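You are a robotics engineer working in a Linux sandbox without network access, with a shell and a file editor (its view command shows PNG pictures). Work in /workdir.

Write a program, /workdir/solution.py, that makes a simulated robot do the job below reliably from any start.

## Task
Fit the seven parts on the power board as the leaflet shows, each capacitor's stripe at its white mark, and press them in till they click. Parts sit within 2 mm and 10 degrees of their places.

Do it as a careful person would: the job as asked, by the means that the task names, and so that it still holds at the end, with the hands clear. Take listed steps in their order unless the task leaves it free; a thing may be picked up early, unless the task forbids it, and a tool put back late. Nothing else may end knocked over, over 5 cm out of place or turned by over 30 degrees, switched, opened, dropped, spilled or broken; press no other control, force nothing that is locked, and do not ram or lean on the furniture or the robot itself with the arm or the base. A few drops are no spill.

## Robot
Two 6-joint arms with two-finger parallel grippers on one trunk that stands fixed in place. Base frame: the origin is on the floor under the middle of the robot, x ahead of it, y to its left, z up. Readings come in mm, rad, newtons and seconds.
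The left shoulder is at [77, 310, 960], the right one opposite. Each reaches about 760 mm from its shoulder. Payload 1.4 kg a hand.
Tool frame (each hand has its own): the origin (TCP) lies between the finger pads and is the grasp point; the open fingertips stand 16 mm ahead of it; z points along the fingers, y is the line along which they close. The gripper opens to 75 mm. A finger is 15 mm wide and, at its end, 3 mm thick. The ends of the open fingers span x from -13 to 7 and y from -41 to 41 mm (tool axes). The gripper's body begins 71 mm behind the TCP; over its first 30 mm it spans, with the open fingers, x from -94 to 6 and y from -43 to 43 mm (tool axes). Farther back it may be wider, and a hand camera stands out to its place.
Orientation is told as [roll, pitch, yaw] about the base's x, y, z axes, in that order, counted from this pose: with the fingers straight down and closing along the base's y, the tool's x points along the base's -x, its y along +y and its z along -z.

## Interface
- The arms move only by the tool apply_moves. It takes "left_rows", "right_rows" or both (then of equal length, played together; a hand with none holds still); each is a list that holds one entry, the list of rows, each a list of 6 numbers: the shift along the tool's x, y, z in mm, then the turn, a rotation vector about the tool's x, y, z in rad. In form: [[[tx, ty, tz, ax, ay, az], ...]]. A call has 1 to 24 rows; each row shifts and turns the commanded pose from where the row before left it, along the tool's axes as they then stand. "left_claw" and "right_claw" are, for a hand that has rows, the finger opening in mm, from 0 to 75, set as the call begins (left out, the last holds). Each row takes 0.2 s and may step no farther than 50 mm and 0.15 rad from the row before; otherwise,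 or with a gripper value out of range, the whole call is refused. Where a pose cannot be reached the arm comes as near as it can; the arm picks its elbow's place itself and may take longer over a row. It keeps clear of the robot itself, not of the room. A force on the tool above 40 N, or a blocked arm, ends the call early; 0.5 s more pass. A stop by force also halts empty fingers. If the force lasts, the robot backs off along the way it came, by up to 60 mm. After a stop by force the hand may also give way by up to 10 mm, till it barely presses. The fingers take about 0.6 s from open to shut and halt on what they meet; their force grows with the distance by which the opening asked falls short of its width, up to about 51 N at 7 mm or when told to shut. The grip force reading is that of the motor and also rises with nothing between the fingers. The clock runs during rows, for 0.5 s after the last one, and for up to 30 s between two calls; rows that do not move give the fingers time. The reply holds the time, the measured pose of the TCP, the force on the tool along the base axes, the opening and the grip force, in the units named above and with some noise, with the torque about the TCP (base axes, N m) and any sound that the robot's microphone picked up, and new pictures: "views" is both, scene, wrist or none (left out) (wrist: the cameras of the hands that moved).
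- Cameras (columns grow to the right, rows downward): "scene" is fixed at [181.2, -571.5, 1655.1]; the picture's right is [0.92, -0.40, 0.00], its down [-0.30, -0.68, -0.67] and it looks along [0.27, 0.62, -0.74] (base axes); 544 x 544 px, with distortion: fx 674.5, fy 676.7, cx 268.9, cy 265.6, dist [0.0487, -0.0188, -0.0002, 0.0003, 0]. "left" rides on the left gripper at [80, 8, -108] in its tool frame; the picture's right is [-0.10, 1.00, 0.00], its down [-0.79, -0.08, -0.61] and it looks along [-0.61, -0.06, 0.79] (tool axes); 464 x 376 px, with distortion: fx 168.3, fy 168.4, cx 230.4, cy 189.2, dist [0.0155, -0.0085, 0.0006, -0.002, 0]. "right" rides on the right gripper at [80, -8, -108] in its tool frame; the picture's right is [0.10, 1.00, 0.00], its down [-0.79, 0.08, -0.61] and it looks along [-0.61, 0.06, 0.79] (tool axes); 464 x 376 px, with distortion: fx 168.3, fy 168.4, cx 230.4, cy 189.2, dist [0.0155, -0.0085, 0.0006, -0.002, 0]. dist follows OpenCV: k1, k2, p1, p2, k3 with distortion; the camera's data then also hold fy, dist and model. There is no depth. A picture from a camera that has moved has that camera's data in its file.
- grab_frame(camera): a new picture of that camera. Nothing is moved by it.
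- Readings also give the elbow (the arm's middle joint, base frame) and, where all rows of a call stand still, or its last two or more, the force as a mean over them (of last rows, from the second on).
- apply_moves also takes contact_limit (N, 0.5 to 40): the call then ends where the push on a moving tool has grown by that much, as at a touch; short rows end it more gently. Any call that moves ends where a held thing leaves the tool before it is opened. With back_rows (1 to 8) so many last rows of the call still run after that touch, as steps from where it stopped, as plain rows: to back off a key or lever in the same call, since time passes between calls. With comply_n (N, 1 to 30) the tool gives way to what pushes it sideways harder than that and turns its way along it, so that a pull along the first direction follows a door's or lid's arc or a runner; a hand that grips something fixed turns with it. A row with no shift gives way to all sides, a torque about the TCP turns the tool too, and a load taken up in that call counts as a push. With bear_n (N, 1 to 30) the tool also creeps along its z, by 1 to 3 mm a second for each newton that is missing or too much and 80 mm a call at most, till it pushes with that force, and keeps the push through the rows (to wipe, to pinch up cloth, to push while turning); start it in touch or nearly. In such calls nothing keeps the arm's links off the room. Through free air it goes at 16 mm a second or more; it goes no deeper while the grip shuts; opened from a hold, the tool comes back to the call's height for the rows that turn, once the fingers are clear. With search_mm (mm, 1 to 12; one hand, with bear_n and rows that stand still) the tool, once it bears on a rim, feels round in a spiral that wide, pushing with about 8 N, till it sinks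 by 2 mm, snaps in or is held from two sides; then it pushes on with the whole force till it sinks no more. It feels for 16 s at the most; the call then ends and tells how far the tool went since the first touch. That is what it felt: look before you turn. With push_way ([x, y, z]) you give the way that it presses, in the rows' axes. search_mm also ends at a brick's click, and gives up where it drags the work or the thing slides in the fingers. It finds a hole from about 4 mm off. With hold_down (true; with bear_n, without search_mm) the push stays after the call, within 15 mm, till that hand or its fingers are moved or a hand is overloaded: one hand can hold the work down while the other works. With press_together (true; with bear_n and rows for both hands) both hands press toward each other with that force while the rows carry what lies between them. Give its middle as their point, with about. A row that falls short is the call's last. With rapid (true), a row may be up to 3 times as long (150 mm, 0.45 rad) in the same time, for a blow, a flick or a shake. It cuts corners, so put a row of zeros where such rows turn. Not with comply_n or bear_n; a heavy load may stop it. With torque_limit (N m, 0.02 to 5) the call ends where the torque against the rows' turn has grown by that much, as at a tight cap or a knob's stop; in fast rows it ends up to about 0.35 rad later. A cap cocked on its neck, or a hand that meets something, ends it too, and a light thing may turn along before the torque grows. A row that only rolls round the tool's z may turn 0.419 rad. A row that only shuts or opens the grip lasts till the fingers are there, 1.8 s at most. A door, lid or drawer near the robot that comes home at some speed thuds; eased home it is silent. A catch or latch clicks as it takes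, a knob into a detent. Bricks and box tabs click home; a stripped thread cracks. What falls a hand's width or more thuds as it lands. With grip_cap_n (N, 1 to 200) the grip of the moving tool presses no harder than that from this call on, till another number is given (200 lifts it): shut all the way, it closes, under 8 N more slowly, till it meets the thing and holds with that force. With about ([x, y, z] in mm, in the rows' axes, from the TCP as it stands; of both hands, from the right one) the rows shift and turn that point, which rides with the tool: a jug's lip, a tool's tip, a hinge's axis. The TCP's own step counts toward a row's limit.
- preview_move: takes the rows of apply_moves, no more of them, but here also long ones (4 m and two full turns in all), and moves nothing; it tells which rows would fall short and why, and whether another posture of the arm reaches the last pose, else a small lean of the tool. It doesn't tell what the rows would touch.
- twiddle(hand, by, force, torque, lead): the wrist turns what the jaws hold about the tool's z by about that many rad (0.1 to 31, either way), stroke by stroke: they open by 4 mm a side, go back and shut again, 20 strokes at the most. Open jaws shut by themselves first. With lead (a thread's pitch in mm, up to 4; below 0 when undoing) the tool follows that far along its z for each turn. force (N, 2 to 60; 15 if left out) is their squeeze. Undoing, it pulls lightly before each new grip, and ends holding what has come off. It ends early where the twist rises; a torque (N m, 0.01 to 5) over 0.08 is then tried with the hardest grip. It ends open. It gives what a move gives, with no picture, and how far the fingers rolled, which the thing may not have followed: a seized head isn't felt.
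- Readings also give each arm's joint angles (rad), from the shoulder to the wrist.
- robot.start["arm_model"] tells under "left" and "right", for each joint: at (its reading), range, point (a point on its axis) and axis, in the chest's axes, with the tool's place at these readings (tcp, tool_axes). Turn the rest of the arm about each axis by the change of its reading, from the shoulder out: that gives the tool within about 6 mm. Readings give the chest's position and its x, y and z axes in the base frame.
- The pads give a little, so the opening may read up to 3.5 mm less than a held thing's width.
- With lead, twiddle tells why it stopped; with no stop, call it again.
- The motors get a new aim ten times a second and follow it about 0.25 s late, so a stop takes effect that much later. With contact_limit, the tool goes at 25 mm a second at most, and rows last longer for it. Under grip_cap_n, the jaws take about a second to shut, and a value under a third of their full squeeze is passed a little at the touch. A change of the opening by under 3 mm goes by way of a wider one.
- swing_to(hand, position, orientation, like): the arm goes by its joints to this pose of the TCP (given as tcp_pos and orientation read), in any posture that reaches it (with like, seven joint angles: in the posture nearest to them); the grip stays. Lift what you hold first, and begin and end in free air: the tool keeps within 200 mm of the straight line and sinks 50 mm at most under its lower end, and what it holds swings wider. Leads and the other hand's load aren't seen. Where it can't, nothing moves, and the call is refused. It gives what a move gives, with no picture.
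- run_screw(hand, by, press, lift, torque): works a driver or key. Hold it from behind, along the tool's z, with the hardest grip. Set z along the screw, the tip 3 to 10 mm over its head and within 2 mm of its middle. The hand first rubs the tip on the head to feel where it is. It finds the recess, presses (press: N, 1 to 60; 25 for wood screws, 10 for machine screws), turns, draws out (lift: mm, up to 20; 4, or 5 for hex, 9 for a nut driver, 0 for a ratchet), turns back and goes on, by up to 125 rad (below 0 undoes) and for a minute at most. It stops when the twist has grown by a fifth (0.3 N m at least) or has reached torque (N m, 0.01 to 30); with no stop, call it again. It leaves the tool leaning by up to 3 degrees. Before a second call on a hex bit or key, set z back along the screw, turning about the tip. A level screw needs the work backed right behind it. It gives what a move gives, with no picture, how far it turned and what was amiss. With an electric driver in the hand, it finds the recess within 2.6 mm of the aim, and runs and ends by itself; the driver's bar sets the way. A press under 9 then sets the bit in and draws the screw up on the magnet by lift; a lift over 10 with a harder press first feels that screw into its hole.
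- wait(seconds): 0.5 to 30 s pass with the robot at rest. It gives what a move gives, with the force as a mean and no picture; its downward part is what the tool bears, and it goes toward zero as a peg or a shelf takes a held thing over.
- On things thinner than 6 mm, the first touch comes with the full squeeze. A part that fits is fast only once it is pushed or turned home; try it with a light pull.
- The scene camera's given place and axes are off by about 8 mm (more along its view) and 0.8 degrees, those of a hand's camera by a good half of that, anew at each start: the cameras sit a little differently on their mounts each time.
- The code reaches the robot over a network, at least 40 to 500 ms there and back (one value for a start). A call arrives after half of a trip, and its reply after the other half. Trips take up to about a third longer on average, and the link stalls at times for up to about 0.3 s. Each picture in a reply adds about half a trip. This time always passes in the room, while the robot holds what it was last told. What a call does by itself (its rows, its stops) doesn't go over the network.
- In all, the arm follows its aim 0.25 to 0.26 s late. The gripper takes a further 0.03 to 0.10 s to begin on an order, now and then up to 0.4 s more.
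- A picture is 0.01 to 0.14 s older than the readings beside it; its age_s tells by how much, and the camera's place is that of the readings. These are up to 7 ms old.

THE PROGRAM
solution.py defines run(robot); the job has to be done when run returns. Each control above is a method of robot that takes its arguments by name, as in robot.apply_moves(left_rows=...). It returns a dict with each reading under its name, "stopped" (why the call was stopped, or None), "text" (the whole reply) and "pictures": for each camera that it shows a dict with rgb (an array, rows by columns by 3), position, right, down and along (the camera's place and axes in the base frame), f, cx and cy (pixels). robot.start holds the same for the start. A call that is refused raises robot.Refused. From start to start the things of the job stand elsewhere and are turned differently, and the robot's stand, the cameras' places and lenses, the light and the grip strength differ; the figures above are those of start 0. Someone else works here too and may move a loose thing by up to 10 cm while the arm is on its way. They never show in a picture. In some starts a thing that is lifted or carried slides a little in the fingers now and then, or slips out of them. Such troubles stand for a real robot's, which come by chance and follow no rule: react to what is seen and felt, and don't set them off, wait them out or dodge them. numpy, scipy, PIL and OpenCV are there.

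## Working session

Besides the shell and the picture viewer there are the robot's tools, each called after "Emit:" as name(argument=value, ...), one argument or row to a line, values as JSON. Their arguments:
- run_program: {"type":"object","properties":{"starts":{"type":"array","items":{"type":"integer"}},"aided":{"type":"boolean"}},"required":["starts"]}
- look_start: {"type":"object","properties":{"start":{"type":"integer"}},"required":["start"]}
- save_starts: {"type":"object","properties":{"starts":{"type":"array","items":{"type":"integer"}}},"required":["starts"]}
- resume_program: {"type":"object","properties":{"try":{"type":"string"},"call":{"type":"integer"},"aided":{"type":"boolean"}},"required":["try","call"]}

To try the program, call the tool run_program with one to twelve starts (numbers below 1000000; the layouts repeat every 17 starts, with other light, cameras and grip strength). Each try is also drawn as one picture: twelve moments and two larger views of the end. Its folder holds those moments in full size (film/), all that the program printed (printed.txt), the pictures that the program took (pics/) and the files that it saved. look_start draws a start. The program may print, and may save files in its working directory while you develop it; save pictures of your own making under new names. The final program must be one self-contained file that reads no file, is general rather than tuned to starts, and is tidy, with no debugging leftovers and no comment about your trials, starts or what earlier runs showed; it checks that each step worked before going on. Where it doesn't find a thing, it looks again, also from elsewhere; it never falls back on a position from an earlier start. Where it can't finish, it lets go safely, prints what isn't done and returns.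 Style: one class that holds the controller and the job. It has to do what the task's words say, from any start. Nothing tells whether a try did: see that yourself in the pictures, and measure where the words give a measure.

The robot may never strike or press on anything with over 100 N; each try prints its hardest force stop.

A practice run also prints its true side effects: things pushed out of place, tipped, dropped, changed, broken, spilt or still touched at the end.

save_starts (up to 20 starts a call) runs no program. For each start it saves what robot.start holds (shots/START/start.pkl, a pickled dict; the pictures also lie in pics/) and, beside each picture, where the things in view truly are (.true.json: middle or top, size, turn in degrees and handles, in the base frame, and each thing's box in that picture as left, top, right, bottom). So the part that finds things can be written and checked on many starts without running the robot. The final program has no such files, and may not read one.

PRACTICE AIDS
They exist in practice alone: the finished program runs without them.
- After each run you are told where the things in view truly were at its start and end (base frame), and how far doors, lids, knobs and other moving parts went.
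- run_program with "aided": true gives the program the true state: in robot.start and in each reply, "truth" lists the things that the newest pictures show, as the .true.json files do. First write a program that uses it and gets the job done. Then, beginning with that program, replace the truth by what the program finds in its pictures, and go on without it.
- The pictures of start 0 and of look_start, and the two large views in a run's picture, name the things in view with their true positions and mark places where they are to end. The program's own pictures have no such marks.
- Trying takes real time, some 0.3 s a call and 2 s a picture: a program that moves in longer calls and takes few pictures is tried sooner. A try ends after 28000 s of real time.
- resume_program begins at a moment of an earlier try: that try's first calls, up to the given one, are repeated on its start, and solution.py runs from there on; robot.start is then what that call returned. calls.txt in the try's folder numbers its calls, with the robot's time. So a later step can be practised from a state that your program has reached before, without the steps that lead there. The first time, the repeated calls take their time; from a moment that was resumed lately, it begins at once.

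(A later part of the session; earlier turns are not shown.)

```bash
cd /workdir; cat src/50_rig.py src/60_plan.py
```

```text
class Mishap(Exception):
    """A step that didn't work."""


class BoardFitter:
    """The arms' controller and the job."""

    def __init__(self, robot):
        self.robot = robot
        self.reply = robot.start
        self.lens = {name: make_lens(picture) for name, picture in robot.start["pictures"].items()}
        self.command = {hand: self.read_pose(hand) for hand in SIDE}
        self.mount = {hand: inv(self.command[hand]) @ camera_pose(robot.start["pictures"][hand]) for hand in SIDE}
        self.joints = {hand: self.read_joints(hand) for hand in SIDE}
        self.slack = {hand: np.zeros(6) for hand in SIDE}
        self.unknowns = {hand: USUAL.copy() for hand in SIDE}
        self.claw = {hand: 75.0 for hand in SIDE}
        self.board = None
        self.sightings = []
        self.heard = ""
        self.prepare_job()

    # ------------------------------------------------------------ readings

    def read_pose(self, hand):
        rotation = Rotation.from_euler("xyz", self.reply[hand + "_orientation"]).as_matrix()
        return pose(rotation @ DOWN, self.reply[hand + "_tcp_pos"])

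    def read_joints(self, hand):
        q, side = np.delete(self.reply[hand + "_joint angles"], 2), SIDE[hand]
        q = np.array([-side * q[0], q[1], q[2], q[3], side * (q[4] - math.pi / 2), side * q[5]])
        finer = inverse(hand, self.read_pose(hand), -0.05)
        return finer if finer is not None and abs(finer - q).max() < 0.01 else q

    def force(self, hand):
        return np.array(self.reply[hand + "_ft_force"])

    def opening(self, hand):
        return self.reply[hand + "_grip_width"]

    def tool(self, hand):
        """Where the tool truly is."""
        return true_pose(hand, self.unknowns[hand], self.joints[hand], self.slack[hand])

    def joints_for(self, hand, target, margin=0.02):
        """The motor angles that truly bring the tool to target; None if it is out of reach."""
        q = inverse(hand, inv(base_error(hand, self.unknowns[hand])) @ target, -0.1)
        if q is None:
            return None
        q = q - joint_error(hand, self.unknowns[hand], q, self.slack[hand])
        return q if leeway(q) >= margin else None

    def rough_joints(self, hand, targets):
        return solve(hand, inv(base_error(hand, self.unknowns[hand])) @ targets) - self.unknowns[hand][:6]

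    def absorb(self, reply, ways=()):
        """Takes in a reply, and follows the play in the joints along the ways that they were told to go."""
        self.reply = reply
        self.heard += " ".join(row for row in reply["text"].lower().split("\n") if "click" in row)
        for hand in SIDE:
            motor, passed = self.joints[hand], []
            for q in dict(ways).get(hand, [])[:-1]:
                motor = np.clip(motor, q - DEAD_BAND, q + DEAD_BAND)
                passed.append(motor)
            for q in passed + [self.read_joints(hand)]:
                self.slack[hand] = np.clip(self.slack[hand] + (q - self.joints[hand]) / PLAY, -1, 1)
                self.joints[hand] = q

    # ------------------------------------------------------------ motion

    def drive(self, ways, rest=1, claws=(), views=None, **options):
        """Sends the hands through lists of commanded joint angles. Tells whether they went all the way."""
        self.claw.update(claws)
        length = max(len(way) for way in ways.values()) + rest
        frames = {}
        for hand, way in ways.items():
            frames[hand] = [self.command[hand]]
            for q in way:
                frames[hand] += line(frames[hand][-1], forward(hand, q), 49.0, 0.149)
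            length = max(length, len(frames[hand]) - 1 + rest)
        for way in frames.values():
            way += [way[-1]] * (length + 1 - len(way))
        for first in range(0, length, 24):
            order, told = dict(options), {}
            for hand, way in frames.items():
                part = way[first:first + 25]
                order[hand + "_rows"] = [[twist_of(inv(a) @ b).tolist() for a, b in zip(part, part[1:])]]
                order[hand + "_claw"] = float(self.claw[hand])
                told[hand] = [q for q in (inverse(hand, frame) for frame in part[1:]) if q is not None]
            if views and first + 24 >= length:
                order["views"] = views
            reply = self.robot.apply_moves(**order)
            self.absorb(reply, () if reply["stopped"] else told)
            for hand, way in frames.items():
                part = way[first:first + 25]
                self.command[hand] = self.stopped_at(hand, part) if reply["stopped"] else part[-1]
            if "out of reach" in reply["text"]:
                for hand in frames:
                    self.let_rest(hand)
                return False
            if reply["stopped"]:
                return False
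        return True

    def let_rest(self, hand):
        """Makes the measured pose the commanded one, so that the arm stops pressing."""
        self.command[hand] = self.read_pose(hand)
        try:
            self.absorb(self.robot.swing_to(hand=hand, position=self.reply[hand + "_tcp_pos"],
                                            orientation=self.reply[hand + "_orientation"],
                                            like=self.reply[hand + "_joint angles"]))
        except self.robot.Refused as refusal:
            print(f"The {hand} arm can't be eased: {refusal}")

    def stopped_at(self, hand, frames):
        """The commanded pose after a stop: on the way of the rows, as far along as the tool got."""
        if "is now the measured one" in self.reply["text"]:
            return self.read_pose(hand)
        way = frames[:1] + [step for a, b in zip(frames, frames[1:]) for step in line(a, b, 0.5, 0.005)]
        reached = inv(self.read_pose(hand))
        return min(way, key=lambda frame: norm(twist_of(reached @ frame) * (1, 1, 1, 50, 50, 50)))

    def against_friction(self, hand, way, lead=0.0):
        """Commands for a way of motor angles: each joint is led by as much as its friction holds it back."""
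        commands, last = [], self.joints[hand]
        for q in way:
            commands.append(np.clip(q + DEAD_BAND * np.clip((q - last) / 0.002, -1, 1) + lead, LOWEST, HIGHEST))
            last = q
        return commands

    def joints_along(self, hand, frames):
        way = [self.joints_for(hand, frame, 0.0) for frame in frames]
        if any(q is None for q in way):
            raise Mishap(f"the {hand} hand can't reach its aim")
        return way

    def straight(self, hand, target, step=12.0, rest=1, **options):
        """Takes the tool straight to target. Tells whether it went all the way."""
        way = self.joints_along(hand, line(self.tool(hand), target, step, 0.1))
        return self.drive({hand: self.against_friction(hand, way)}, rest, **options)

    def approach(self, hand, target, back, tolerance, lead=0.0, tries=4, least=0.0, **options):
        """Brings the tool to target from the place that lies by back from it. Gives the lead that this takes.

        The joints stick and slip alike each time, so a miss is made up for by backing off and coming again."""
        for _ in range(tries):
            start, end = self.joints_along(hand, [pose(None, back) @ target, target])
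            run = np.copysign(np.maximum(abs(end - start), least), end - start)
            count = math.ceil(norm(back) / 7)
            way = joint_line(hand, self.joints[hand], end - run, 12.0, 0.1) + [end - run * k / count for k in range(count, -1, -1)]
            self.drive({hand: self.against_friction(hand, way, lead)}, 1, **options)
            miss = self.joints_along(hand, [target])[0] - self.joints[hand]
            self.log("  approach", hand, deg6(np.r_[self.tool(hand)[:3, 3] - target[:3, 3], turn_of(self.tool(hand) @ inv(target))]), np.rint(miss * 1e3), np.rint(run * 1e3), self.force(hand))  #DBG
            lead = lead + np.clip(miss, -0.012, 0.012)
            if norm(self.tool(hand)[:3, 3] - target[:3, 3]) < tolerance:
                break
        return lead

    def set_claw(self, hand, width, rest=3, **options):
        self.drive({hand: []}, rest, {hand: width}, **options)

    # ------------------------------------------------------------ pictures and calibration

    def view(self, hand, picture):
        rgb = picture["rgb"]
        self.white[hand] = white_of(rgb, self.white[hand])
        return Record(hand=hand, rgb=rgb, lens=self.lens[hand], q=self.joints[hand], slack=self.slack[hand],
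                      opening=self.opening(hand), on_board=None, white=self.white[hand],
                      other=inv(self.tool(hand)) @ self.tool(OTHER[hand]), other_opening=self.opening(OTHER[hand]))

    def look(self, hand):
        picture = self.reply.get("pictures", {}).pop(hand, None)
        if picture is None:
            picture = self.robot.grab_frame(camera=hand)["pictures"][hand]
        return self.view(hand, picture)

    def eye(self, hand):
        """The camera's true pose on the tool."""
        return self.mount[hand] @ twist(self.unknowns[hand][24:])

    def camera(self, view):
        """The camera's pose as the calibrated arm tells it."""
        return true_pose(view.hand, self.unknowns[view.hand], view.q, view.slack) @ self.eye(view.hand)

    def sight_board(self, view, search=0, hidden=None):
        """Matches the board's print in a view and keeps the result for calibration."""
        red = view.rgb[:, :, 0].astype(np.float32) / 255
        dark = cv2.morphologyEx((view.rgb[:, :, 1] < 75).astype(np.uint8), cv2.MORPH_OPEN, np.ones((5, 5)))
        dark = cv2.dilate(dark, np.ones((7, 7))) > 0
        camera = inv(self.board) @ self.camera(view)
        if search:
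            spans = np.arange(-(search // 15), search // 15 + 1)
            camera = search_print(view.lens, camera, red, search, spans * 3 * DEG, np.clip(spans[::2], -1, 1) * 10)
        found = align_print(view.lens, camera, red, dark if hidden is None else dark | hidden,
                            (4, 2, 1.2, 0.7) if search else (2.5, 1.2, 0.7))
        self.log("sight", view.hand, found and (found[2], twist_of(inv(self.camera(view)) @ self.board @ found[0])))  #DBG
        if found is None or found[2] < 0.6:
            return False
        view.on_board = found[0]
        self.sightings.append(Record(hand=view.hand, q=view.q, slack=view.slack, on_board=found[0], spread=found[1]))
        self.calibrate()
        return True

    def calibrate(self):
        """Fits both arms' unknowns and the board's place to all sightings of the board and the fingers."""
        for _ in range(2):
            normal, pull = np.diag(np.r_[1e-4, 1e-4, 1.0, 1 / SPREAD ** 2, 1 / SPREAD ** 2]), np.zeros(63)
            slot = {"left": np.s_[3:33], "right": np.s_[33:]}
            for hand in SIDE:
                pull[slot[hand]] = (USUAL - self.unknowns[hand]) / SPREAD ** 2
            for seen in self.sightings:
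                hand, camera = seen.hand, self.camera(seen)
                local = np.kron(np.eye(2), camera[:3, :3].T)

                def about(centre):
                    return local @ np.block([[np.eye(3), skew(centre - camera[:3, 3])], [np.zeros((3, 3)), np.eye(3)]])

                by_joint = local @ jacobian(hand, seen.q, camera[:3, 3])
                slopes = np.zeros((6, 63))
                slopes[:, :3] = -about(self.board[:3, 3])[:, (0, 1, 5)]
                slopes[:, slot[hand]] = np.c_[by_joint, by_joint * gravity_torque(hand, seen.q),
                                              by_joint * seen.slack, about(ROOT[hand]), np.eye(6)]
                noise = by_joint * (7e-4, 4e-4, 6e-4, 1e-3, 1e-3, 1e-3)
                weight = inv(seen.spread + noise @ noise.T + np.diag([0.02] * 3 + [1e-7] * 3))
                miss = twist_of(inv(camera) @ self.board @ seen.on_board)
                if len(self.sightings) > 8:
                    weight /= max(1.0, miss @ weight @ miss / 30)
                normal += slopes.T @ weight @ slopes
                pull += slopes.T @ weight @ miss
            step = np.linalg.solve(normal, pull)
            self.board = pose(rot_z(step[2]) @ self.board[:3, :3], self.board[:3, 3] + (step[0], step[1], 0))
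            for hand in SIDE:
                self.unknowns[hand] = self.unknowns[hand] + step[slot[hand]]

    # ------------------------------------------------------------ keeping clear

    def stance(self, hand, q=None, opening=None, load=None):
        """The room that an arm takes up, with the part that it holds (load: the part and its pose in the hand)."""
        q = self.joints[hand] if q is None else q
        opening = round(self.claw_width(hand) if opening is None else opening)
        tool = true_pose(hand, self.unknowns[hand], q, self.slack[hand])
        load = self.held[hand] if load is None else load
        balls, radii = arm_balls(hand, q)
        return Record(hand=hand, tool=tool, back=inv(tool), opening=opening, balls=balls, radii=radii,
                      points=carry(tool, hand_points(hand, opening)),
                      load=carry(tool @ load.grip, load.part.kind.points) if load else np.zeros((0, 3)))

    def claw_width(self, hand):
        return self.opening(hand) if self.held[hand] else self.claw[hand]

    def fixed_gap(self, points):
        """Distance of points from the table and the fixtures."""
        return np.min([points[..., 2] - TABLE_Z] + [box_distance(points @ box.back[:3, :3].T + box.back[:3, 3], box.half)
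                                                    for box in self.fixtures.values()], 0)

    def parts_near(self, place, skip=None):
        return [part for part in self.parts if part.pose is not None and part is not skip
                and norm(part.pose[:3, 3] - place) < 200]

    def hand_gaps(self, hand, tools, opening, skip=None, body_margin=0.0):
        """Distance of a hand, in each of a stack of poses, from all that lies and stands about."""
        body = carry(tools, body_points(hand, opening))
        gaps = [self.fixed_gap(carry(tools, finger_points(opening))), self.fixed_gap(body) - body_margin,
                body[..., 0] - TRUNK_X]
        for part in self.parts_near(tools[0, :3, 3], skip):
            local = carry(inv(tools) @ part.pose, part.kind.points)
            gaps += [finger_distance(local, opening), body_distance(local, hand, opening) - body_margin]
        return np.hstack(gaps).min(1)

    def room_gap(self, stance):
        """Distance of an arm and its load from all that lies and stands about."""
        gaps = [self.hand_gaps(stance.hand, stance.tool[None], stance.opening), self.fixed_gap(stance.balls) - stance.radii]
        if len(stance.load):
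            gaps += [self.fixed_gap(stance.load)] + [part_distance(part.kind, carry(inv(part.pose), stance.load))
                                                     for part in self.parts_near(stance.tool[:3, 3])]
        return np.hstack(gaps).min()

    @staticmethod
    def arms_gap(a, b, with_load=True):
        """Distance between the two arms."""
        gap = (norm(a.balls[:, None] - b.balls, axis=2) - a.radii[:, None] - b.radii).min()
        for one, two in ((a, b), (b, a)):
            points = np.vstack([one.points, one.load]) if with_load else one.points
            radii = np.r_[np.zeros(len(points)), one.radii]
            local = carry(two.back, np.vstack([points, one.balls]))
            near = norm(local - (-20, 0, -80), axis=1) < 260
            if near.any():
                gap = min(gap, (hand_distance(local[near], two.hand, two.opening) - radii[near]).min())
        return gap

    def gap(self, hand, q, other=None):
        stance = self.stance(hand, q)
        return min(self.room_gap(stance), self.arms_gap(stance, other or self.stance(OTHER[hand])))

    def route(self, hand, goal):
        """A way of motor angles to goal that keeps clear of everything; None if none is found."""
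        other, start = self.stance(OTHER[hand]), self.joints[hand]
        ends = [(forward(hand, q)[:3, 3], min(self.gap(hand, q, other), 25.0) - 3) for q in (start, goal)]

        def clear(a, b):
            for q in joint_line(hand, a, b, 20.0, 0.12):
                place = forward(hand, q)[:3, 3]
                if self.gap(hand, q, other) < min([22.0] + [gap + 0.15 * norm(place - end) for end, gap in ends]):
                    return False
            return True

        def eased(q, height, back):
            frame = forward(hand, q)
            return inverse(hand, shift(z=height) @ frame @ shift(z=-back))

        def ways():
            yield []
            for height, back in ((40, 20), (0, 70), (100, 30)):
                first, last = eased(start, height, back), eased(goal, height, back)
                for via in ([first], [last], [first, last], [first, self.rest_joints[hand], last]):
                    yield [q for q in via if q is not None]
            chance = np.random.default_rng(0)
            for _ in range(60):
                middle = start + (goal - start) * chance.uniform(0.2, 0.8) + chance.normal(0, 0.35, 6) - (0, 0.2, 0, 0, 0, 0)
                yield [np.clip(middle, LOWEST + 0.05, HIGHEST - 0.05)]

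        for via in ways():
            stops = [start] + via + [goal]
            if all(clear(a, b) for a, b in zip(stops, stops[1:])):
                return [q for a, b in zip(stops, stops[1:]) for q in joint_line(hand, a, b, 36.0, 0.12)]
        return None

    def travel(self, hand, goal, rest=2, **options):
        """Takes an arm to the motor angles goal by a clear way."""
        way = self.route(hand, goal)
        if way is None:
            raise Mishap(f"no clear way for the {hand} arm")
        if not self.drive({hand: self.against_friction(hand, way)}, rest, **options):
            raise Mishap(f"the {hand} arm was stopped on its way")

    def park(self, hand):
        if abs(self.joints[hand] - self.rest_joints[hand]).max() > 0.1:
            self.travel(hand, self.rest_joints[hand], 0)

    # ------------------------------------------------------------ choosing where to look from

    def sight_gap(self, start, end, stances, reach):
        """How near hands come to the line of sight, from the camera to within reach of its end."""
        length = norm(end - start)
        points = start + unit(end - start) * np.arange(30, max(length - reach, 31), 4)[:, None]
        return min(hand_distance(carry(s.back, points), s.hand, s.opening).min() for s in stances)

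    def joints_to_see(self, hand, aim, margin=0.06):
        """Motor angles that bring the camera to the place of aim, with the tool along its axes."""
        return self.joints_for(hand, aim @ pose(None, -self.eye(hand)[:3, 3]), margin)

    def viewpoint(self, hand, target, cost, distances, elevations, reach=10.0, margin=15.0):
        """Motor angles for a free view of target. cost rates the camera's place; None if there is no view."""
        other, options = self.stance(OTHER[hand]), []
        turns = np.array(list(itertools.product((22, 34, 12), (0, -25, 25), (0, -45, 45, -90, 90))))
        penalties = abs(turns - (22, 0, 0)) @ (1 / 100, 1 / 150, 1 / 400)
        ahead = inv(aimed_camera(np.zeros(3), 0, 0, 0, 37.6, 0, 0))
        turns = np.array([ahead @ aimed_camera(np.zeros(3), 0, 0, 0, *angles) for angles in turns])
        for way in itertools.product(distances, elevations, range(-150, 151, 15)):
            aim = aimed_camera(target, *way, 37.6, 0, 0)
            rating = cost(aim[:3, 3])
            if rating is not None and self.sight_gap(aim[:3, 3], target, [other], reach) > 2:
                tools = aim @ turns @ pose(None, -self.eye(hand)[:3, 3])
                q = self.rough_joints(hand, tools)
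                totals = rating + penalties + 0.08 * abs(q - self.joints[hand]).max(1)
                usable = (leeway(q) > 0.07) & (tools[:, 2, 3] > TABLE_Z + TIP_Z + margin)
                options += zip(totals[usable], tools[usable])
        options.sort(key=lambda option: option[0])
        opening = round(self.claw_width(hand))
        for first in range(0, len(options), 100):
            tools = np.array([tool for _, tool in options[first:first + 100]])
            fingers = carry(other.back @ tools, finger_points(opening)[::3])
            tools = tools[hand_distance(fingers, other.hand, other.opening).min(1) > margin]
            for tool in tools[self.hand_gaps(hand, tools, opening) > margin] if len(tools) else ():
                q = self.joints_for(hand, tool)
                stance = None if q is None else self.stance(hand, q)
                if (stance and self.arms_gap(stance, other) > margin and self.room_gap(stance) > margin
                        and self.sight_gap((tool @ self.eye(hand))[:3, 3], target, [stance], 0) > 6):
                    return q
        return None
```

```bash
cd /workdir; cat src/65_survey.py src/70_hold.py src/80_job.py
```

```text
    # ------------------------------------------------------------ the survey of the table

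    def own_hand(self, view, rays, grow=2.5, turned=np.eye(4)):
        """Depth at which rays of a view meet its own hand."""
        eye = self.eye(view.hand) @ turned
        palm = slab("black", (-100, FLAT_X + grow), (-70, 70), (-100, PALM_Z + grow))
        return np.minimum(finger_depth(rays, eye, view.opening, grow), cast([palm], rays, eye)[0])

    def shows_fixtures(self, camera, rays, names):
        """Tells for a camera's rays whether they meet one of these fixtures."""
        hit = np.zeros(rays.shape[:2], bool)
        for box in (self.fixtures[name] for name in names if name in self.fixtures):
            solid = slab("black", *np.c_[-box.half - 1.5, box.half + 1.5])
            hit |= cast([solid], rays, box.back @ camera)[1] >= 0
        return hit

    def table_maps(self, views, share, heights, hidden_by=()):
        """For each height and view, a map that tells the share of a colour there; nan where it isn't seen."""
        maps = []
        for view in views:
            rays = view.lens.rays[::2, ::2]
            hidden = (self.own_hand(view, rays) < np.inf) | self.shows_fixtures(self.camera(view), rays, hidden_by)
            hidden = cv2.resize(hidden.astype(np.uint8), view.lens.size, interpolation=cv2.INTER_NEAREST)
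            image = np.dstack([share(blur(balanced(view), 0.6)), np.float32(1 - hidden)])
            seen = [from_above(view.lens, self.camera(view), image, MAP_X, MAP_Y, height) for height in heights]
            maps.append([np.where(level[..., 1] > 0.99, level[..., 0], np.nan).astype(np.float16) for level in seen])
        return np.array(maps).swapaxes(0, 1)

    def camera_at(self, hand, place, yaw, pitch, roll=0.0):
        """Motor angles that bring the camera to a place, with the tool turned by these degrees."""
        rotation = tool_pose(place, yaw * DEG, pitch * DEG, roll * DEG)[:3, :3]
        return self.joints_for(hand, pose(rotation, place - rotation @ self.eye(hand)[:3, 3]))

    def find_board(self):
        """Looks for the board with both hands, from several places if need be. Gives the views that show it."""
        for back, aside, yaw in ((280, 140, 15), (250, 200, 40), (250, 230, -10)):
            ways = {hand: joint_line(hand, self.joints[hand], self.camera_at(hand, (back, aside * side, 1040), -yaw * side, 18))
                    for hand, side in SIDE.items()}
            self.drive({hand: self.against_friction(hand, way) for hand, way in ways.items()}, 2, views="wrist")
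            views = [self.look(hand) for hand in SIDE]
            for view in views:
                green = mean_seen(self.table_maps([view], board_share, [BOARD_Z])[0]) * (MAP_X < 660) * (abs(MAP_Y) < 260)[:, None]
                for _ in range(3 if not self.sightings else 1):
                    if not self.sightings:
                        spot = best_box(green.astype(np.float32), 130, 85, [0.0])[1][:3, 3]
                        self.board = pose(rot_z(-90 * DEG), (spot[0], spot[1], BOARD_Z))
                        green[norm(map_points() - spot, axis=2) < 70] = 0
                    if self.sight_board(view, 30 if not self.sightings else 60):
                        break
            if self.sightings:
                return views
        raise Mishap("the board isn't to be seen")

    def find_leaflet(self, views):
        """Marks the room that the leaflet takes up: it leans back from the edge where its paper meets the table."""
        paper, teal = (mean_seen(self.table_maps(views, share, [TABLE_Z], HOLDER)[0]) for share in (paper_share, teal_share))
        evidence = (paper - np.minimum(4 * teal, 1)) * (MAP_X > self.board[0, 3])
        score, edge = best_box(evidence, 420, 16, np.arange(-30, 31, 1.5) * DEG, (24, 0, 16))
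        self.log("leaflet", score, edge[:3, 3], turn_of(edge)[2] / DEG)  #DBG
        if score > 0.4:
            self.fixtures["leaflet"] = fixture(edge @ shift(-10) @ pose(rot_y(23 * DEG)) @ shift(80, 0, 150), (80, 214, 155))

    def calibrate_arms(self, views):
        """Shows the board to each hand in postures that differ as much as they can."""
        for hand in SIDE:
            self.park(OTHER[hand])
            aims = [aimed_camera(self.board[:3, 3], *way) for way in itertools.product(
                (150, 210), (30, 45, 60), range(-100, 101, 20), (22, 32), [0], (-35, 0, 35))]
            options = [(q, aim) for aim in aims for q in [self.joints_to_see(hand, aim, 0.12)] if q is not None]
            tried = [self.joints[hand]]
            while options and len(tried) < 14:
                known = sum(seen.hand == hand for seen in self.sightings)
                if known >= 9:
                    break
                if known < 2:
                    options.sort(key=lambda option: -norm(option[0] - tried[-1]))
                else:
                    options.sort(key=lambda option: norm((option[0] - tried) * (2, 1, 1, 1, 1, 1), axis=1).min()
                                 - 0.35 * abs(option[0] - tried[-1]).max())
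                q = self.joints_to_see(hand, options.pop()[1])
                if q is not None and self.gap(hand, q) > (25 if known < 4 else 12) and self.route(hand, q):
                    tried.append(q)
                    self.travel(hand, q, views="wrist")
                    views.append(self.look(hand))
                    self.sight_board(views[-1], 30 if known < 4 else 15)
                    self.mark_holder()
            if sum(seen.hand == hand for seen in self.sightings) < 4:
                raise Mishap(f"the {hand} hand's camera doesn't make out the board")

    def mark_holder(self):
        self.fixtures["holder"] = fixture(self.board @ shift(z=-15), (84, 59, 15))
        self.fixtures["tabs"] = fixture(self.board @ shift(z=-27), (108, 13, 3))

    def find_blocks(self, views):
        pink, teal = (mean_seen(self.table_maps(views, share, [BLOCK_Z], HOLDER)[0]) for share in (pink_share, teal_share))
        evidence = np.minimum(2 * pink, 1) - np.minimum(3 * teal, 1)
        for name in BLOCKS:
            self.fixtures.pop(name, None)
            yaw = turn_of(best_box(evidence, 200, 56, np.arange(-180, 0, 8) * DEG)[1])[2]
            score, frame = best_box(evidence, 200, 56, yaw + np.arange(-5, 6) * DEG, (6, 6, 6))
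            self.log("block", score, frame[:3, 3], turn_of(frame)[2] / DEG)  #DBG
            if score > 0.5:
                self.fixtures[name] = fixture(frame @ shift(z=8), (28, 100, 8))
                evidence[box_distance(carry(inv(frame), map_points()), np.array([28, 100, 1])) < 6] = -1

    def find_spots(self, views):
        """Places on the table and on the blocks where something lies."""
        ground = map_points()
        away = {name: box_distance(carry(box.back, ground)[..., :2], box.half[:2]) for name, box in self.fixtures.items()}
        on_block = np.min([away[name] for name in BLOCKS if name in away] + [np.full(ground.shape[:2], 99.0)], 0) < 0
        low, high = self.table_maps(views, bare_share, [TABLE_Z + 6, BLOCK_Z + 5], HOLDER + ("leaflet",))
        taken = np.maximum(*((1 - mean_seen(maps)) * (np.isfinite(maps).sum(0) >= 2) * where
                             for maps, where in ((low, ~on_block), (high, True))))
        self.taken = taken  #DBG
        taken = blur(taken, 1.0)
        count, labels, stats, centres = cv2.connectedComponentsWithStats((taken > 0.7).astype(np.uint8))
        spots = []
        for number in range(1, count):
            area = stats[number, cv2.CC_STAT_AREA] * MAP_STEP ** 2
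            if 40 < area < 2500:
                inside = labels == number
                height = BLOCK_Z + 9 if on_block[inside].mean() > 0.4 else TABLE_Z + 8
                spots.append(Record(place=np.r_[ground[inside].mean(0)[:2], height], area=area))
        return spots

    def survey(self):
        views = [self.view(hand, self.robot.start["pictures"][hand]) for hand in SIDE]
        first = self.find_board()
        self.mark_holder()
        self.find_leaflet([view for view in first if view.on_board is not None])
        self.fixtures["unseen parts"] = fixture(shift(450, 0, TABLE_Z), (300, 450, 40))
        views += first
        self.calibrate_arms(views)
        self.find_leaflet(views)
        return views

    def table_shot(self, view, centre, radius, step):
        """A shot of a place on the table, with the bare table and blocks as its ground."""
        shot = make_shot(view, self.camera(view), centre, radius, step)
        shot.usable &= self.own_hand(view, shot.rays, turned=shot.turned) == np.inf
        shot.usable &= ~self.shows_fixtures(shot.camera, shot.rays, HOLDER + ("leaflet",))
        bare = cv2.morphologyEx((bare_share(shot.rgb) > 0.5).astype(np.uint8), cv2.MORPH_OPEN, np.ones((2, 2))) > 0
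        shot.ground = ground_of(shot, bare & shot.usable)
        return shot

    def views_of(self, place, views, count):
        """The views that show a place best, from different sides."""
        options = []
        for view in views:
            camera = self.camera(view)
            if in_picture(view.lens, project(view.lens, camera, place), 15).all():
                local = (place - camera[:3, 3]) @ camera[:3, :3]
                ray = np.float32(local[:2] / local[2]).reshape(1, 1, 2)
                if self.own_hand(view, ray, 9)[0, 0] == np.inf and not self.shows_fixtures(camera, ray, HOLDER + ("leaflet",))[0, 0]:
                    options.append((view, unit(camera[:3, 3] - place), norm(local)))
        chosen = []
        while options and len(chosen) < count:
            options.sort(key=lambda option: -option[2] * (1 + 1.5 * max([option[1] @ way for _, way, _ in chosen] + [0]) ** 4))
            chosen.append(options.pop())
        return chosen

    def identify(self, place, views, kinds, reach=14.0):
        """Fits parts of these kinds to what lies near a place. Gives the fits, the best first."""
        views = [view for view, _, _ in self.views_of(place, views, 4)]
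        if not views:
            return []
        shots = [self.table_shot(view, place, reach + 26, SCAN_STEP) for view in views]
        guesses = [guess for kind in kinds for guess in lying_guesses(kind, shots, place, reach, 5)]
        guesses = [guess for guess in distinct(guesses, 12) if guess.cost < 0.45 * min(other.cost for other in guesses)]
        self.guesses = guesses  #DBG
        if not guesses:
            return []
        fits = guesses
        for count, step, tilt, drop, softens in ((12, 1.3, 0.15, 3, (0.8, 0, 0, 0)), (4, 0.65, 0.03, 1.2, (0.8, 0, 0, 0))):
            fits = distinct(fits, count)
            middles = np.array([carry(fit.pose, fit.kind.middle) for fit in fits])
            centre = middles.mean(0)
            radius = max(norm(middle - centre) + fit.kind.radius for middle, fit in zip(middles, fits)) + 2
            shots = [self.table_shot(view, centre, radius, step) for view in views]
            fits = [refine(fit.kind, fit.pose, shots, lying_prior(fit.kind, tilt, drop), softens) for fit in fits]
        self.shots = shots  #DBG
        return distinct(fits, 4)


    # ------------------------------------------------------------ choosing grasps

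    def grasp_costs(self, hand, frame, grasps, room, back, skip=None):
        """Rates grasps on a part at frame, with the fingers open by room; inf where they can't be taken.

        The tool must also be able to stand back by that shift, or along its own axis if back is a number."""
        tools, costs = frame @ grasps["tool"], np.full(len(grasps), np.inf)
        lean = np.arccos(np.clip(-tools[:, 2, 2], -1, 1))
        q = self.rough_joints(hand, tools)
        far = self.rough_joints(hand, tools @ shift(z=-back) if np.isscalar(back) else pose(None, back) @ tools)
        margin = np.minimum(leeway(q), leeway(far))
        tips = carry(tools, np.array([(FLAT_X, 0, TIP_Z), (FINGER_BACK[-1], 0, TIP_Z)]))
        usable = (lean < 57 * DEG) & (margin > 0.09) & (np.minimum(q, far)[:, 2] > 0.5) & (self.fixed_gap(tips).min(1) > 1)
        for width in np.unique(grasps["width"][usable]):
            some = usable & (grasps["width"] == width)
            gaps = self.hand_gaps(hand, tools[some], round(width + room), skip, BODY_MARGIN)
            costs[some] = (np.where(gaps > 1.2, 2 / np.maximum(gaps, 1), np.inf) + (lean[some] / (45 * DEG)) ** 2
                           + 40 / grasps["area"][some] + 0.06 / margin[some] + 0.15 / (q[some, 2] - 0.3))
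        return costs

    def pick_options(self, part, hand):
        kind, grasps = part.kind, self.grasps[part.kind.name]
        if kind.round and abs(part.pose[2, 2]) > 0.9:
            grasps = spun(grasps, np.arange(0, 180, 22.5) * DEG)
        elif kind.round:
            grasps = spun(grasps, [math.atan2(part.pose[2, 0], -part.pose[2, 1])])
        grasps = grasps[((part.pose[2, :3] @ grasps["tool"][:, :3, 2:])[:, 0] < -0.5)
                        & (abs(grasps["tool"][:, :3, 1] @ part.pose[2, :3]) < 0.3)]
        costs = self.grasp_costs(hand, part.pose, grasps, APPROACH_ROOM, STAND_OFF, part)
        return grasps[costs < np.inf], costs[costs < np.inf]

    def seats(self, part):
        """The poses in which a part sits right on the board."""
        return [self.board @ shift(*part.place) @ pose(rot_z(spin)) for spin in (0, math.pi)[:1 + part.kind.half_turn]]

    def seat_costs(self, part, hand, grasps):
        """Rates grasps for setting a part into the board. Gives the costs and the seat that each is best for."""
        kind, tools = part.kind, grasps["tool"]
        offset = (grasps["centre"] - kind.tips.mean(0)) * (1, 1, 0)
        lever = norm(np.cross(offset, tools[:, :3, 1]), axis=1)
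        extra = (lever / 4) ** 2 + kind.round * (1 + tools[:, 1, 0]) * 0.6
        costs = np.array([self.grasp_costs(hand, seat, grasps, RELEASE_ROOM, HOVER * UP, part) + extra
                          for seat in self.seats(part)])
        return costs.min(0), costs.argmin(0)

    # ------------------------------------------------------------ a part in the hand

    def hand_shot(self, hand, view, step=0.5):
        """A shot of the part that a hand holds, in that hand's tool frame."""
        held = self.held[hand]
        camera = self.eye(hand) if view.hand == hand else inv(view.other) @ self.eye(view.hand)
        kind = held.part.kind
        shot = make_shot(view, camera, carry(held.grip, kind.middle), kind.radius + 9, step)
        shot.cover = np.minimum(self.own_hand(view, shot.rays, 0.8, shot.turned), finger_depth(
            shot.rays, inv(view.other) @ self.eye(view.hand) @ shot.turned, view.other_opening, 2.0))
        shot.slip = 0.1 if view.hand == hand else 2.5
        return shot

    def fit_in_hand(self, hand, views):
        held = self.held[hand]
        kind, shots = held.part.kind, [self.hand_shot(hand, view) for view in views]
        starts = [held.grip @ pose(rot_z(spin * DEG)) for spin in ((0, -40, 40) if kind.round else (0,))]
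        fits = [refine(kind, start, shots, holding_prior(kind, start, 2.0, 0.06, 0.4), (2, 1, 0.5, 0, 0)) for start in starts]
        fit = min(fits, key=lambda fit: fit.cost)
        self.log("in hand", kind.name, deg6(apart(kind, fit.pose, held.grip)), "sd", deg6(np.sqrt(np.diag(fit.spread))), "miss", fit.miss, fit.area, fit.cost, fit.slips[1:])  #DBG
        self.keep("hand", hand, views, held.grip, fit.pose, kind.name, held.grasp)  #DBG
        held.grip = fit.pose
        return fit

    def confirm(self, part, view):
        """Checks in a new view that a part still lies in its place, and refines that place."""
        kind = part.kind
        centre = carry(part.pose, kind.middle)
        views = [view] + [old for old, _, _ in self.views_of(centre, part.views, 2)]
        shots = [self.table_shot(one, centre, kind.radius + 9, 0.65) for one in views]
        for shot in shots:
            shot.slip = 0.3 if shot.view is view else 2.0
        fit = refine(kind, part.pose, shots, lying_prior(kind, 0.02, 1.0), (2, 1, 0.5, 0, 0))
        alone = compare(kind, pose(None, fit.slips[0]) @ fit.pose, shots[0], slopes=False)
        self.log("confirm", kind.name, deg6(apart(kind, fit.pose, part.pose)), "miss", fit.miss, alone.miss, alone.area, alone.cost)  #DBG
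        part.pose = fit.pose
        return True

    def close_on(self, hand, width):
        """Shuts the fingers, gently at first. Tells whether they hold a thing of this width."""
        self.set_claw(hand, 0, 5, grip_cap_n=6)
        self.set_claw(hand, 0, 2, grip_cap_n=200)
        self.log("closed", hand, self.opening(hand), width, self.reply[hand + "_gripper_force"], self.force(hand))  #DBG
        return abs(self.opening(hand) + 1.3 - width) < 2.5

    def pick(self, part, hand, grasp):
        target = part.pose @ grasp["tool"]
        self.claw[hand] = grasp["width"] + APPROACH_ROOM
        self.travel(hand, self.joints_along(hand, [target @ shift(z=-STAND_OFF)])[0], views="wrist")
        self.confirm(part, self.look(hand))
        target = part.pose @ grasp["tool"]
        back = -18 * target[:3, 2]
        lead = self.approach(hand, target @ shift(z=-10), back, 1.5, tries=2, least=self.least)
        self.approach(hand, target, back, 1.5, lead, 2, least=self.least)
        if not self.close_on(hand, grasp["width"]):
            self.set_claw(hand, grasp["width"] + APPROACH_ROOM)
            self.straight(hand, target @ shift(z=-STAND_OFF))
            raise Mishap(f"the fingers didn't find the {part.kind.name}")
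        self.held[hand] = Record(part=part, grasp=grasp, grip=centred(part.kind, inv(self.tool(hand)) @ part.pose, grasp))
        part.pose = None
        start = self.tool(hand)
        self.straight(hand, shift(z=12) @ start, 3, views="wrist")
        self.fit_in_hand(hand, [self.look(hand)])
        self.straight(hand, shift(z=HOVER) @ start)
    def prepare_job(self):
        self.least = 0.0
        self.grasps = {kind.name: grasps_of(kind) for kind in (JACK, CHOKE, SMALL_CAP, TRANSFORMER, HEAT_SINK, LARGE_CAP)}
        self.held = {hand: None for hand in SIDE}
        self.parts = []
        self.white = {hand: np.full(3, 255.0) for hand in SIDE}
        self.fixtures = {}
        self.rest_joints = {hand: inverse(hand, tool_pose((270, 300 * side, 960), 0, 15 * DEG)) for hand, side in SIDE.items()}
```

```bash
cd /workdir; cat dev/p6.py dev/dbg.py dev/rec.py dev/fake.py dev/build.py dev/lib.py
```

```text
def motion_test(f,t):
    h='right';g=np.random.default_rng(1)
    for k in SIDE: f.park(k)
    for n in range(14):
        T=tool_pose((g.uniform(360,520),g.uniform(-250,50),860),g.uniform(-40,70)*DEG,g.uniform(10,45)*DEG) if n%3 else tool_pose((370,g.uniform(-40,40),900),g.uniform(30,80)*DEG,g.uniform(50,80)*DEG)@pose(rot_z(g.uniform(-1,1)))
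        if f.joints_for(h,T,.15) is None: continue
        for least in (0,np.array([8,12,12,16,20,25])*1e-3):
            back=-18*T[:3,2] if n%2 else 18*UP
            f.log('CASE',n,np.any(least));f.travel(h,f.joints_for(h,pose(None,2*back)@T))
            lead=f.approach(h,pose(None,back*.55)@T,back,0,tries=2,least=least);f.approach(h,T,back,0,lead,3,least=least)
def preview_test(f,t):
    g=np.random.default_rng(2);out=[]
    for k in SIDE: f.park(k)
    t0=time.time()
    for T in (forward('left',f.rest_joints['left']),tool_pose((370,10,900),-50*DEG,60*DEG),tool_pose((430,0,860),-10*DEG,20*DEG)):
        f.claw.update(left=20,right=30);f.travel('left',f.joints_for('left',T));f.set_claw('right',30);other=f.stance('left');n=0
        for _ in range(20000):
            q=g.uniform(LOWEST,HIGHEST);s=f.stance('right',q) if forward('right',q)[2,3]>800 and abs(q[0])<1.5 else None
            if s is None or s.tool[2,3]>1100 or s.points[:,0].min()<160: continue
            gap=f.arms_gap(s,other)
            if not 0<gap<50: continue
            r=f.robot.preview_move(right_rows=[[twist_of(inv(f.command['right'])@forward('right',q)).tolist()]]);out.append((f.joints['left'],q,gap,r['text']));n+=1
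            if n<3: f.log(gap,r['text'],[k for k in r])
            if n>=45: break
    pickle.dump(out,open('prev.pkl','wb'));f.log('preview time',time.time()-t0)
def close_views(f,h,C):
    seen=[];V=[]
    for c in sorted(C,key=lambda c:c[0]):
        for n in range(3):
            B=[unit((p-c)[:2]) for p,cam in seen if norm(p-c)<175 and in_picture(f.lens[h],project(f.lens[h],cam,c),25).all()]
            spread=max([np.arccos(np.clip(a@b,-1,1)) for a in B for b in B]+[0])
            if len(B)>=2 and spread>80*DEG: break
            q=f.viewpoint(h,c,lambda p:norm(p-c)/70+max([unit((p-c)[:2])@b for b in B]+[-1]),(100,120,145,170),(40,52,64))
            if q is None: break
            f.travel(h,q,views='wrist');V.append(f.look(h));cam=f.camera(V[-1]);seen.append((cam[:3,3],cam))
    return V
def insert(f,t,h,part,mode):
    held=f.held[h];o=OTHER[h];gr=held.grasp.copy();gr['tool']=inv(held.grip);c,k=f.seat_costs(part,h,np.array([gr]));seat=f.seats(part)[k[0]];rel=inv(f.board)@seat
    f.travel(h,f.joints_along(h,[shift(z=HOVER)@seat@inv(held.grip)])[0]);f.straight(h,shift(z=16)@seat@inv(held.grip),views='wrist');v=f.look(h);f.sight_board(v);f.fit_in_hand(h,[v])
    B=f.camera(v)@inv(v.on_board) if v.on_board is not None else f.board;seat=B@rel;own=held.grip
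    c=carry(f.tool(h)@held.grip,part.kind.middle)-(0,0,4);ray=unit((f.camera(v)[:3,3]-c)[:2])
    q=f.viewpoint(o,c,lambda p:norm(p-c)/70+abs(unit((p-c)[:2])@ray),(110,135,160,190),(20,30,42,54),reach=20,margin=12)
    if q is not None and f.route(o,q):
        f.travel(o,q,views='wrist');w=f.look(o);f.sight_board(w)
        if w.on_board is not None and v.on_board is not None: w.other=f.eye(o)@inv(w.on_board)@v.on_board@inv(f.eye(h))
        fit=f.fit_in_hand(h,[v,w]);f.log('observer says',deg6(twist_of(inv(own)@pose(None,-0*fit.slips[1])@fit.pose)),'slip in part',own[:3,:3].T@fit.slips[1]);held.grip=own
    else: f.log('no observer')
    def where(): return deg6(twist_of(inv(seat)@f.tool(h)@held.grip))
    def both(tag):
        f.drive({h:[],o:[]},1,views='wrist');f.keep(tag,h,[f.look(h),f.look(o)],held.grip,inv(f.board)@seat,part.kind.name)
    for attempt in range(2):
        f.approach(h,shift(z=9)@seat@inv(held.grip),14*UP,1.0,least=f.least);f.log('above',where())
        down=(f.command[h][:3,:3].T@(0,0,-1.)).tolist();f.heard=''
        if mode==0:
            f.drive({h:[]},4,bear_n=20,search_mm=4,push_way=down);f.log('SEARCH',where(),f.force(h),f.opening(h),extra(f))
        else:
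            f.straight(h,shift(z=-6)@seat@inv(held.grip),4);f.log('touch',where(),f.force(h))
            f.drive({h:[]},4,bear_n=(12,25)[mode-1],search_mm=3,push_way=down);f.log('SEARCH',where(),f.force(h),f.opening(h),extra(f))
        f.let_rest(h);f.log('rest',where(),f.force(h));both('after')
        if not f.heard and where()[2]<3:
            f.drive({h:[]},8,bear_n=30,push_way=down);f.log('BEAR',where(),f.force(h),f.opening(h),extra(f));f.let_rest(h)
        if f.heard: break
        f.straight(h,shift(z=16)@seat@inv(held.grip),5,views='wrist');f.log('up',where(),f.force(h),extra(f));v=f.look(h);f.sight_board(v);f.fit_in_hand(h,[v])
    if not f.heard: f.straight(h,shift(z=2)@seat@inv(held.grip),5)
    f.set_claw(h,held.grasp['width']+RELEASE_ROOM);f.straight(h,shift(z=HOVER)@f.tool(h),views='wrist');part.pose=seat;f.held[h]=None
def run(robot):
    watchdog(2400)
    st=int(os.getcwd().split('start')[-1]);t=Tape(robot);f=BoardFitter(t);truth={}
    if st==200: return motion_test(f,t)
    if st==201: return preview_test(f,t)
    for x in json.load(open('/workdir/dev/truth.json'))[str(st%17)]: truth[(x['name'],tuple(x['centre']))]=x
    views=f.survey();f.find_blocks(views);del f.fixtures['unseen parts']
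    for k,(n,c) in enumerate(truth): f.fixtures[k]=fixture(shift(*c),(25,25,24))
    todo=list(LEAFLET)
    for h,s in SIDE.items():
        f.park(OTHER[h]);V=close_views(f,h,[np.array(c) for n,c in truth if c[1]*s>0]);views+=V
        for (n,c),x in truth.items():
            if c[1]*s<0: continue
            step=[z for z in todo if z[0].name==n][0];todo.remove(step);F=f.identify(np.array(c,float),V,[step[0]],16)
            if x['tilt']==0: F=[g for g in F if g.pose[2,2]>.9]
            if not F: f.log('!!! none',n);continue
            f.log(n,carry(F[0].pose,(0,0,(step[0].height-5)/2))-c,x['tilt'],x['yaw'],turn_of(F[0].pose)/DEG,[int(g.cost) for g in F])
            f.parts.append(Record(kind=step[0],place=step[1],pose=F[0].pose,views=V,order=LEAFLET.index(step),up=x['tilt']==0))
    f.find_blocks(views[-14:])
    for k in range(len(truth)): del f.fixtures[k]
    f.least=np.array([8,12,12,16,20,25])*1e-3*(st%2)
    for n,part in enumerate(sorted([p for p in f.parts if p.up],key=lambda p:p.order)):
        best=(np.inf,);t0=time.time()
        for h in SIDE:
            G,c=f.pick_options(part,h)
            if len(G):
                c=c+f.seat_costs(part,h,G)[0]
                if c.min()<best[0]: best=(c.min(),h,G[c.argmin()])
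        f.log('=====',part.kind.name,best[:2],time.time()-t0)
        if best[0]==np.inf: continue
        h=best[1];f.log('grasp',best[2]['tool'][:3].T,best[2]['area'])
        try:
            f.park(OTHER[h]);f.pick(part,h,best[2]);insert(f,t,h,part,(n+st)%3)
        except Mishap as e:
            f.log('!!!',e)
            if f.held[h]: break
    f.log('cpu',time.process_time())

import os, pickle, time, threading, sys, json
np.set_printoptions(precision=2, suppress=True, linewidth=220)
def watchdog(seconds):
    t=threading.Timer(seconds,lambda: os._exit(3)); t.daemon=True; t.start()
def _log(self,*a):
    if not hasattr(self,'_out'): self._out=open('out.txt','w')
    print('%.0f'%self.reply['clock'],*[('%.2f'%x if isinstance(x,(float,np.floating)) else x) for x in a],file=self._out,flush=True)
BoardFitter.log=_log
def deg6(t): return np.asarray(t)*[1,1,1,1/DEG,1/DEG,1/DEG]
def _keep(self,what,*a):
    import copy
    def slim(x):
        if isinstance(x,list): return [slim(y) for y in x]
        if isinstance(x,Record) and hasattr(x,'lens'): x=copy.copy(x);x.lens=None
        return x
    with open('keep.pkl','ab') as o: pickle.dump((what,self.reply['clock'],dict(self.unknowns),self.board,*map(slim,a)),o)
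BoardFitter.keep=_keep
def extra(f): return [l for l in f.reply['text'].split('\n') if not l.startswith(('left_','right_','chest','clock','right joints','left joints'))] or ''

class Tape:
    """records every call and reply"""
    def __init__(s,robot):
        s.robot=robot; s.Refused=robot.Refused; s.f=open('tape.pkl','wb'); s.n=0; s.tag=''; s.start=robot.start; s.put('start',{},robot.start)
    def put(s,name,k,r):
        pickle.dump((s.n,name,k,s.tag,r),s.f); s.f.flush(); s.n+=1
    def __getattr__(s,name):
        def call(**k):
            r=getattr(s.robot,name)(**k); s.put(name,k,r); return r
        return call
import sys,os,pickle,json,glob; sys.path.insert(0,'/workdir')
import solution as S, numpy as np
from scipy.spatial.transform import Rotation as Rot
class Fake:
    class Refused(Exception): pass
    def __init__(s,st):
        s.start=pickle.load(open(f'/workdir/shots/{st%17}/start.pkl','rb'));s.n=0;s.rows=0;s.pics=0
        s.start['truth']=[t for f in glob.glob(f'/workdir/shots/{st%17}/pics/*.true.json') for t in json.load(open(f))['things']]
        s.T={h:S.pose(Rot.from_euler('xyz',s.start[h+'_orientation']).as_matrix()@S.DOWN,s.start[h+'_tcp_pos']) for h in S.SIDE}
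    def rep(s):
        r=dict(s.start);r['pictures']=dict(r['pictures']);s.n+=1;r['clock']=s.n*.7+s.rows*.2;r['stopped']=None
        for h,g in S.SIDE.items():
            r[h+'_tcp_pos']=s.T[h][:3,3].tolist();r[h+'_orientation']=Rot.from_matrix(s.T[h][:3,:3]@S.DOWN).as_euler('xyz').tolist()
            q=S.inverse(h,s.T[h],-.2); assert q is not None
            r[h+'_joint angles']=[-g*q[0],q[1],0,q[2],q[3],np.pi/2+g*q[4],g*q[5]]
        return r
    def apply_moves(s,**k):
        s.pics+='views' in k
        for h in S.SIDE:
            s.rows+=len(k.get(h+'_rows',[[]])[0])
            for w in k.get(h+'_rows',[[]])[0]:
                m=3 if k.get("rapid") else 1; assert np.linalg.norm(w[:3])<=50*m and np.linalg.norm(w[3:])<=.15*m
                s.T[h]=s.T[h]@S.twist(w)
        return s.rep()
    def swing_to(s,**k): return s.rep()
    def grab_frame(s,**k): return s.rep()
    def wait(s,**k): return s.rep()
    def preview_move(s,**k): return s.rep()
BOARD={2:(533,-54),8:(426,-7),4:(421,4),16:(450,0)};LEAF={8:(582,0,-6),4:(517,99,16)}
for st in map(int,sys.argv[1:]):
    def sb(self,v,*a,**k):
        self.board=S.pose(S.rot_z(-90*S.DEG),(*BOARD.get(st%17,(450,0)),S.BOARD_Z));v.on_board=np.linalg.inv(self.board)@self.camera(v);self.sightings.append(S.Record(hand=v.hand));return True
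    def fl(self,v):
        x,y,a=LEAF.get(st%17,(700,0,0));self.fixtures["leaflet"]=S.fixture(S.pose(S.rot_z(a*S.DEG),(x,y,760))@S.shift(-10)@S.pose(S.rot_y(23*S.DEG))@S.shift(80,0,150),(80,214,155))
    def ident(self,place,views,kinds,reach=0):
        x=min(json.load(open('/workdir/dev/truth.json'))[str(st%17)],key=lambda x:np.linalg.norm(x['centre']-place));k=kinds[0]
        return [S.Record(kind=k,cost=0,pose=S.pose(S.rot_z(x['yaw']*S.DEG),(*x['centre'][:2],776)))]
    def fb(self,v): pass
    S.BoardFitter.identify=ident;S.BoardFitter.find_blocks=fb;S.BoardFitter.close_on=lambda *a:True
    if not hasattr(S,'_r'):
        S._r=S.refine
        def rf(kind,frame,*a):
            r=S._r(kind,frame,*a);r.pose=frame;return r
        S.refine=rf
    S.BoardFitter.sight_board=sb;S.BoardFitter.find_leaflet=fl
    os.makedirs(f'/tmp/f/start{st}',exist_ok=True);os.chdir(f'/tmp/f/start{st}');f=Fake(st);S.run(f);print(st,f.n,'calls',f.rows,'rows',f.pics,'pics',[l[:70] for l in open('out.txt') if '!!!' in l])
"""build.py dev <script>  |  build.py final"""
import sys,glob,re
src=''.join(open(f).read() for f in sorted(glob.glob('/workdir/src/*.py')))
if sys.argv[1]=='final':
    src=''.join(l for l in src.splitlines(True) if '#DBG' not in l)
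else:
    src+=open('/workdir/dev/dbg.py').read()+open('/workdir/dev/rec.py').read()+open(sys.argv[2]).read()
compile(src,'solution.py','exec'); open('/workdir/solution.py','w').write(src); print(len(src.splitlines()),'lines')
import sys,glob,os
sys.path.insert(0,'/workdir/dev')
_src=''.join(open(f).read() for f in sorted(glob.glob('/workdir/src/*.py')))+open('/workdir/dev/dbg.py').read()
open('/tmp/lib_src.py','w').write(_src)
exec(compile(_src,'/tmp/lib_src.py','exec'))
from mont import mont
def offline(start,quiet=True):
    f=BoardFitter(Record(start=start))
    f.log=(lambda *a:None) if quiet else print
    return f
def tape(path):
    f=open(path if path.endswith('.pkl') else path+'/tape.pkl','rb');out=[]
    while True:
        try: out.append(pickle.load(f))
        except EOFError: return out
def show(kind,frame,shot,size=200,both=True):
    r=compare(kind,frame,shot,slopes=False);back=inv(OPPONENT).T
    to=lambda a:(255*np.clip(a@back,0,1)[...,::-1]**.8).astype(np.uint8)
    d,u=getattr(r,'drawn',(shot.image,shot.usable));d=to(d);d[~u]=d[~u]//2+np.uint8([0,0,90])
    a=cv2.resize(to(shot.image),(size,size),interpolation=cv2.INTER_CUBIC)
    g=((np.arange(size)+.5)/size*len(shot.rays)-.5-shot.half)/shot.f
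    dep,lab=cast(kind.solids,np.dstack(np.meshgrid(g,g)).astype(np.float32),inv(frame)@shot.camera)
    l=np.where(lab<0,-1,lab//FACES*4+np.where(lab%FACES>=14,3,np.minimum(lab%FACES,2)))
    for i,s in enumerate(kind.solids):
        if s.axis is not None: l[l==i*4+2]=i*4+1
    e=(l!=np.roll(l,1,0))|(l!=np.roll(l,1,1));e[::2,::2]=e[1::2,1::2]=False;b=a.copy();b[e]=(0,255,0)
    return [b,cv2.resize(d,(size,size),interpolation=cv2.INTER_CUBIC)] if both else [b]
KIND={k.name:k for k,_ in LEAFLET}
def as_truth(fit):
    """centre, tilt of a fit in the truth's terms"""
    k=fit.kind;c=carry(fit.pose,(0,0,(k.height-5)/2));return c,np.degrees(np.arccos(np.clip(fit.pose[2,2],-1,1)))
class Replay:
    """plays a tape back to the program, whatever it asks"""
    class Refused(Exception): pass
    def __init__(s,path): s.T=tape(path);s.start=s.T[0][4];s.n=0
    def __getattr__(s,name):
        def call(**k):
            s.n+=1;assert s.T[s.n][1]==name,(s.n,name,s.T[s.n][1]);return s.T[s.n][4]
        return call
RUNS={0:'010_start102',1:'010_start103',2:'011_start121',3:'010_start105',4:'010_start106',5:'010_start107',6:'010_start108',7:'010_start109',8:'010_start110',9:'011_start128',10:'010_start112',11:'010_start113',12:'011_start114',13:'011_start115',14:'011_start116',15:'011_start117',16:'011_start118'}
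def rows_of(f,h,k,start):
    F=[start]
    for w in k.get(h+'_rows',[[]])[0]: F.append(F[-1]@twist(np.array(w)))
    return F
def dataset(run):
    """fitter with the run's final calibration, and all its views (with tag, n, truth)"""
    run='/workdir/runs/'+RUNS.get(run,run);T=tape(run);f=offline(T[0][4]);V=[];f.T=T;f.paths={}
    for n,name,k,tag,r in T:
        if n:
            F={h:rows_of(f,h,k,f.command[h]) for h in SIDE if h+'_rows' in k};f.paths[n]=F
            f.absorb(r,() if r.get('stopped') else {h:[q for q in (inverse(h,x) for x in F[h][1:]) if q is not None] for h in F})
            for h in F: f.command[h]=f.stopped_at(h,F[h]) if r.get('stopped') else F[h][-1]
        for h,p in r.get('pictures',{}).items():
            if h in SIDE: v=f.view(h,p);v.tag=tag;v.n=n;v.truth=r.get('truth');V.append(v)
    c=pickle.load(open(run+'/cal.pkl','rb'));f.unknowns,f.board=c[:2]
    if len(c)>2: f.sightings,f.truth=c[2:4]
    return f,V
def overlay(v,cam,polys,scale=2,col=(0,0,255)):
    im=cv2.resize(v.rgb[...,::-1],None,fx=scale,fy=scale,interpolation=cv2.INTER_CUBIC)
    for P in polys:
        P=np.array(P,float);pts=np.vstack([np.linspace(a,b,40) for a,b in zip(P,np.roll(P,-1,0))])
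        for x,y in project(v.lens,cam,pts):
            if x>-900: cv2.circle(im,(int((x+.5)*scale),int((y+.5)*scale)),1,col,-1)
    return im
def ds(L):
    start,V,u,b,s,truth,tr=pickle.load(open(f'/tmp/ds{L}.pkl','rb'));f=offline(start);f.unknowns,f.board,f.sightings,f.truth,f.tr=u,b,s,truth,tr
    for v in V:
        v.lens=f.lens[v.hand];v.white=f.white[v.hand]=white_of(v.rgb,f.white[v.hand])
    return f,V
```

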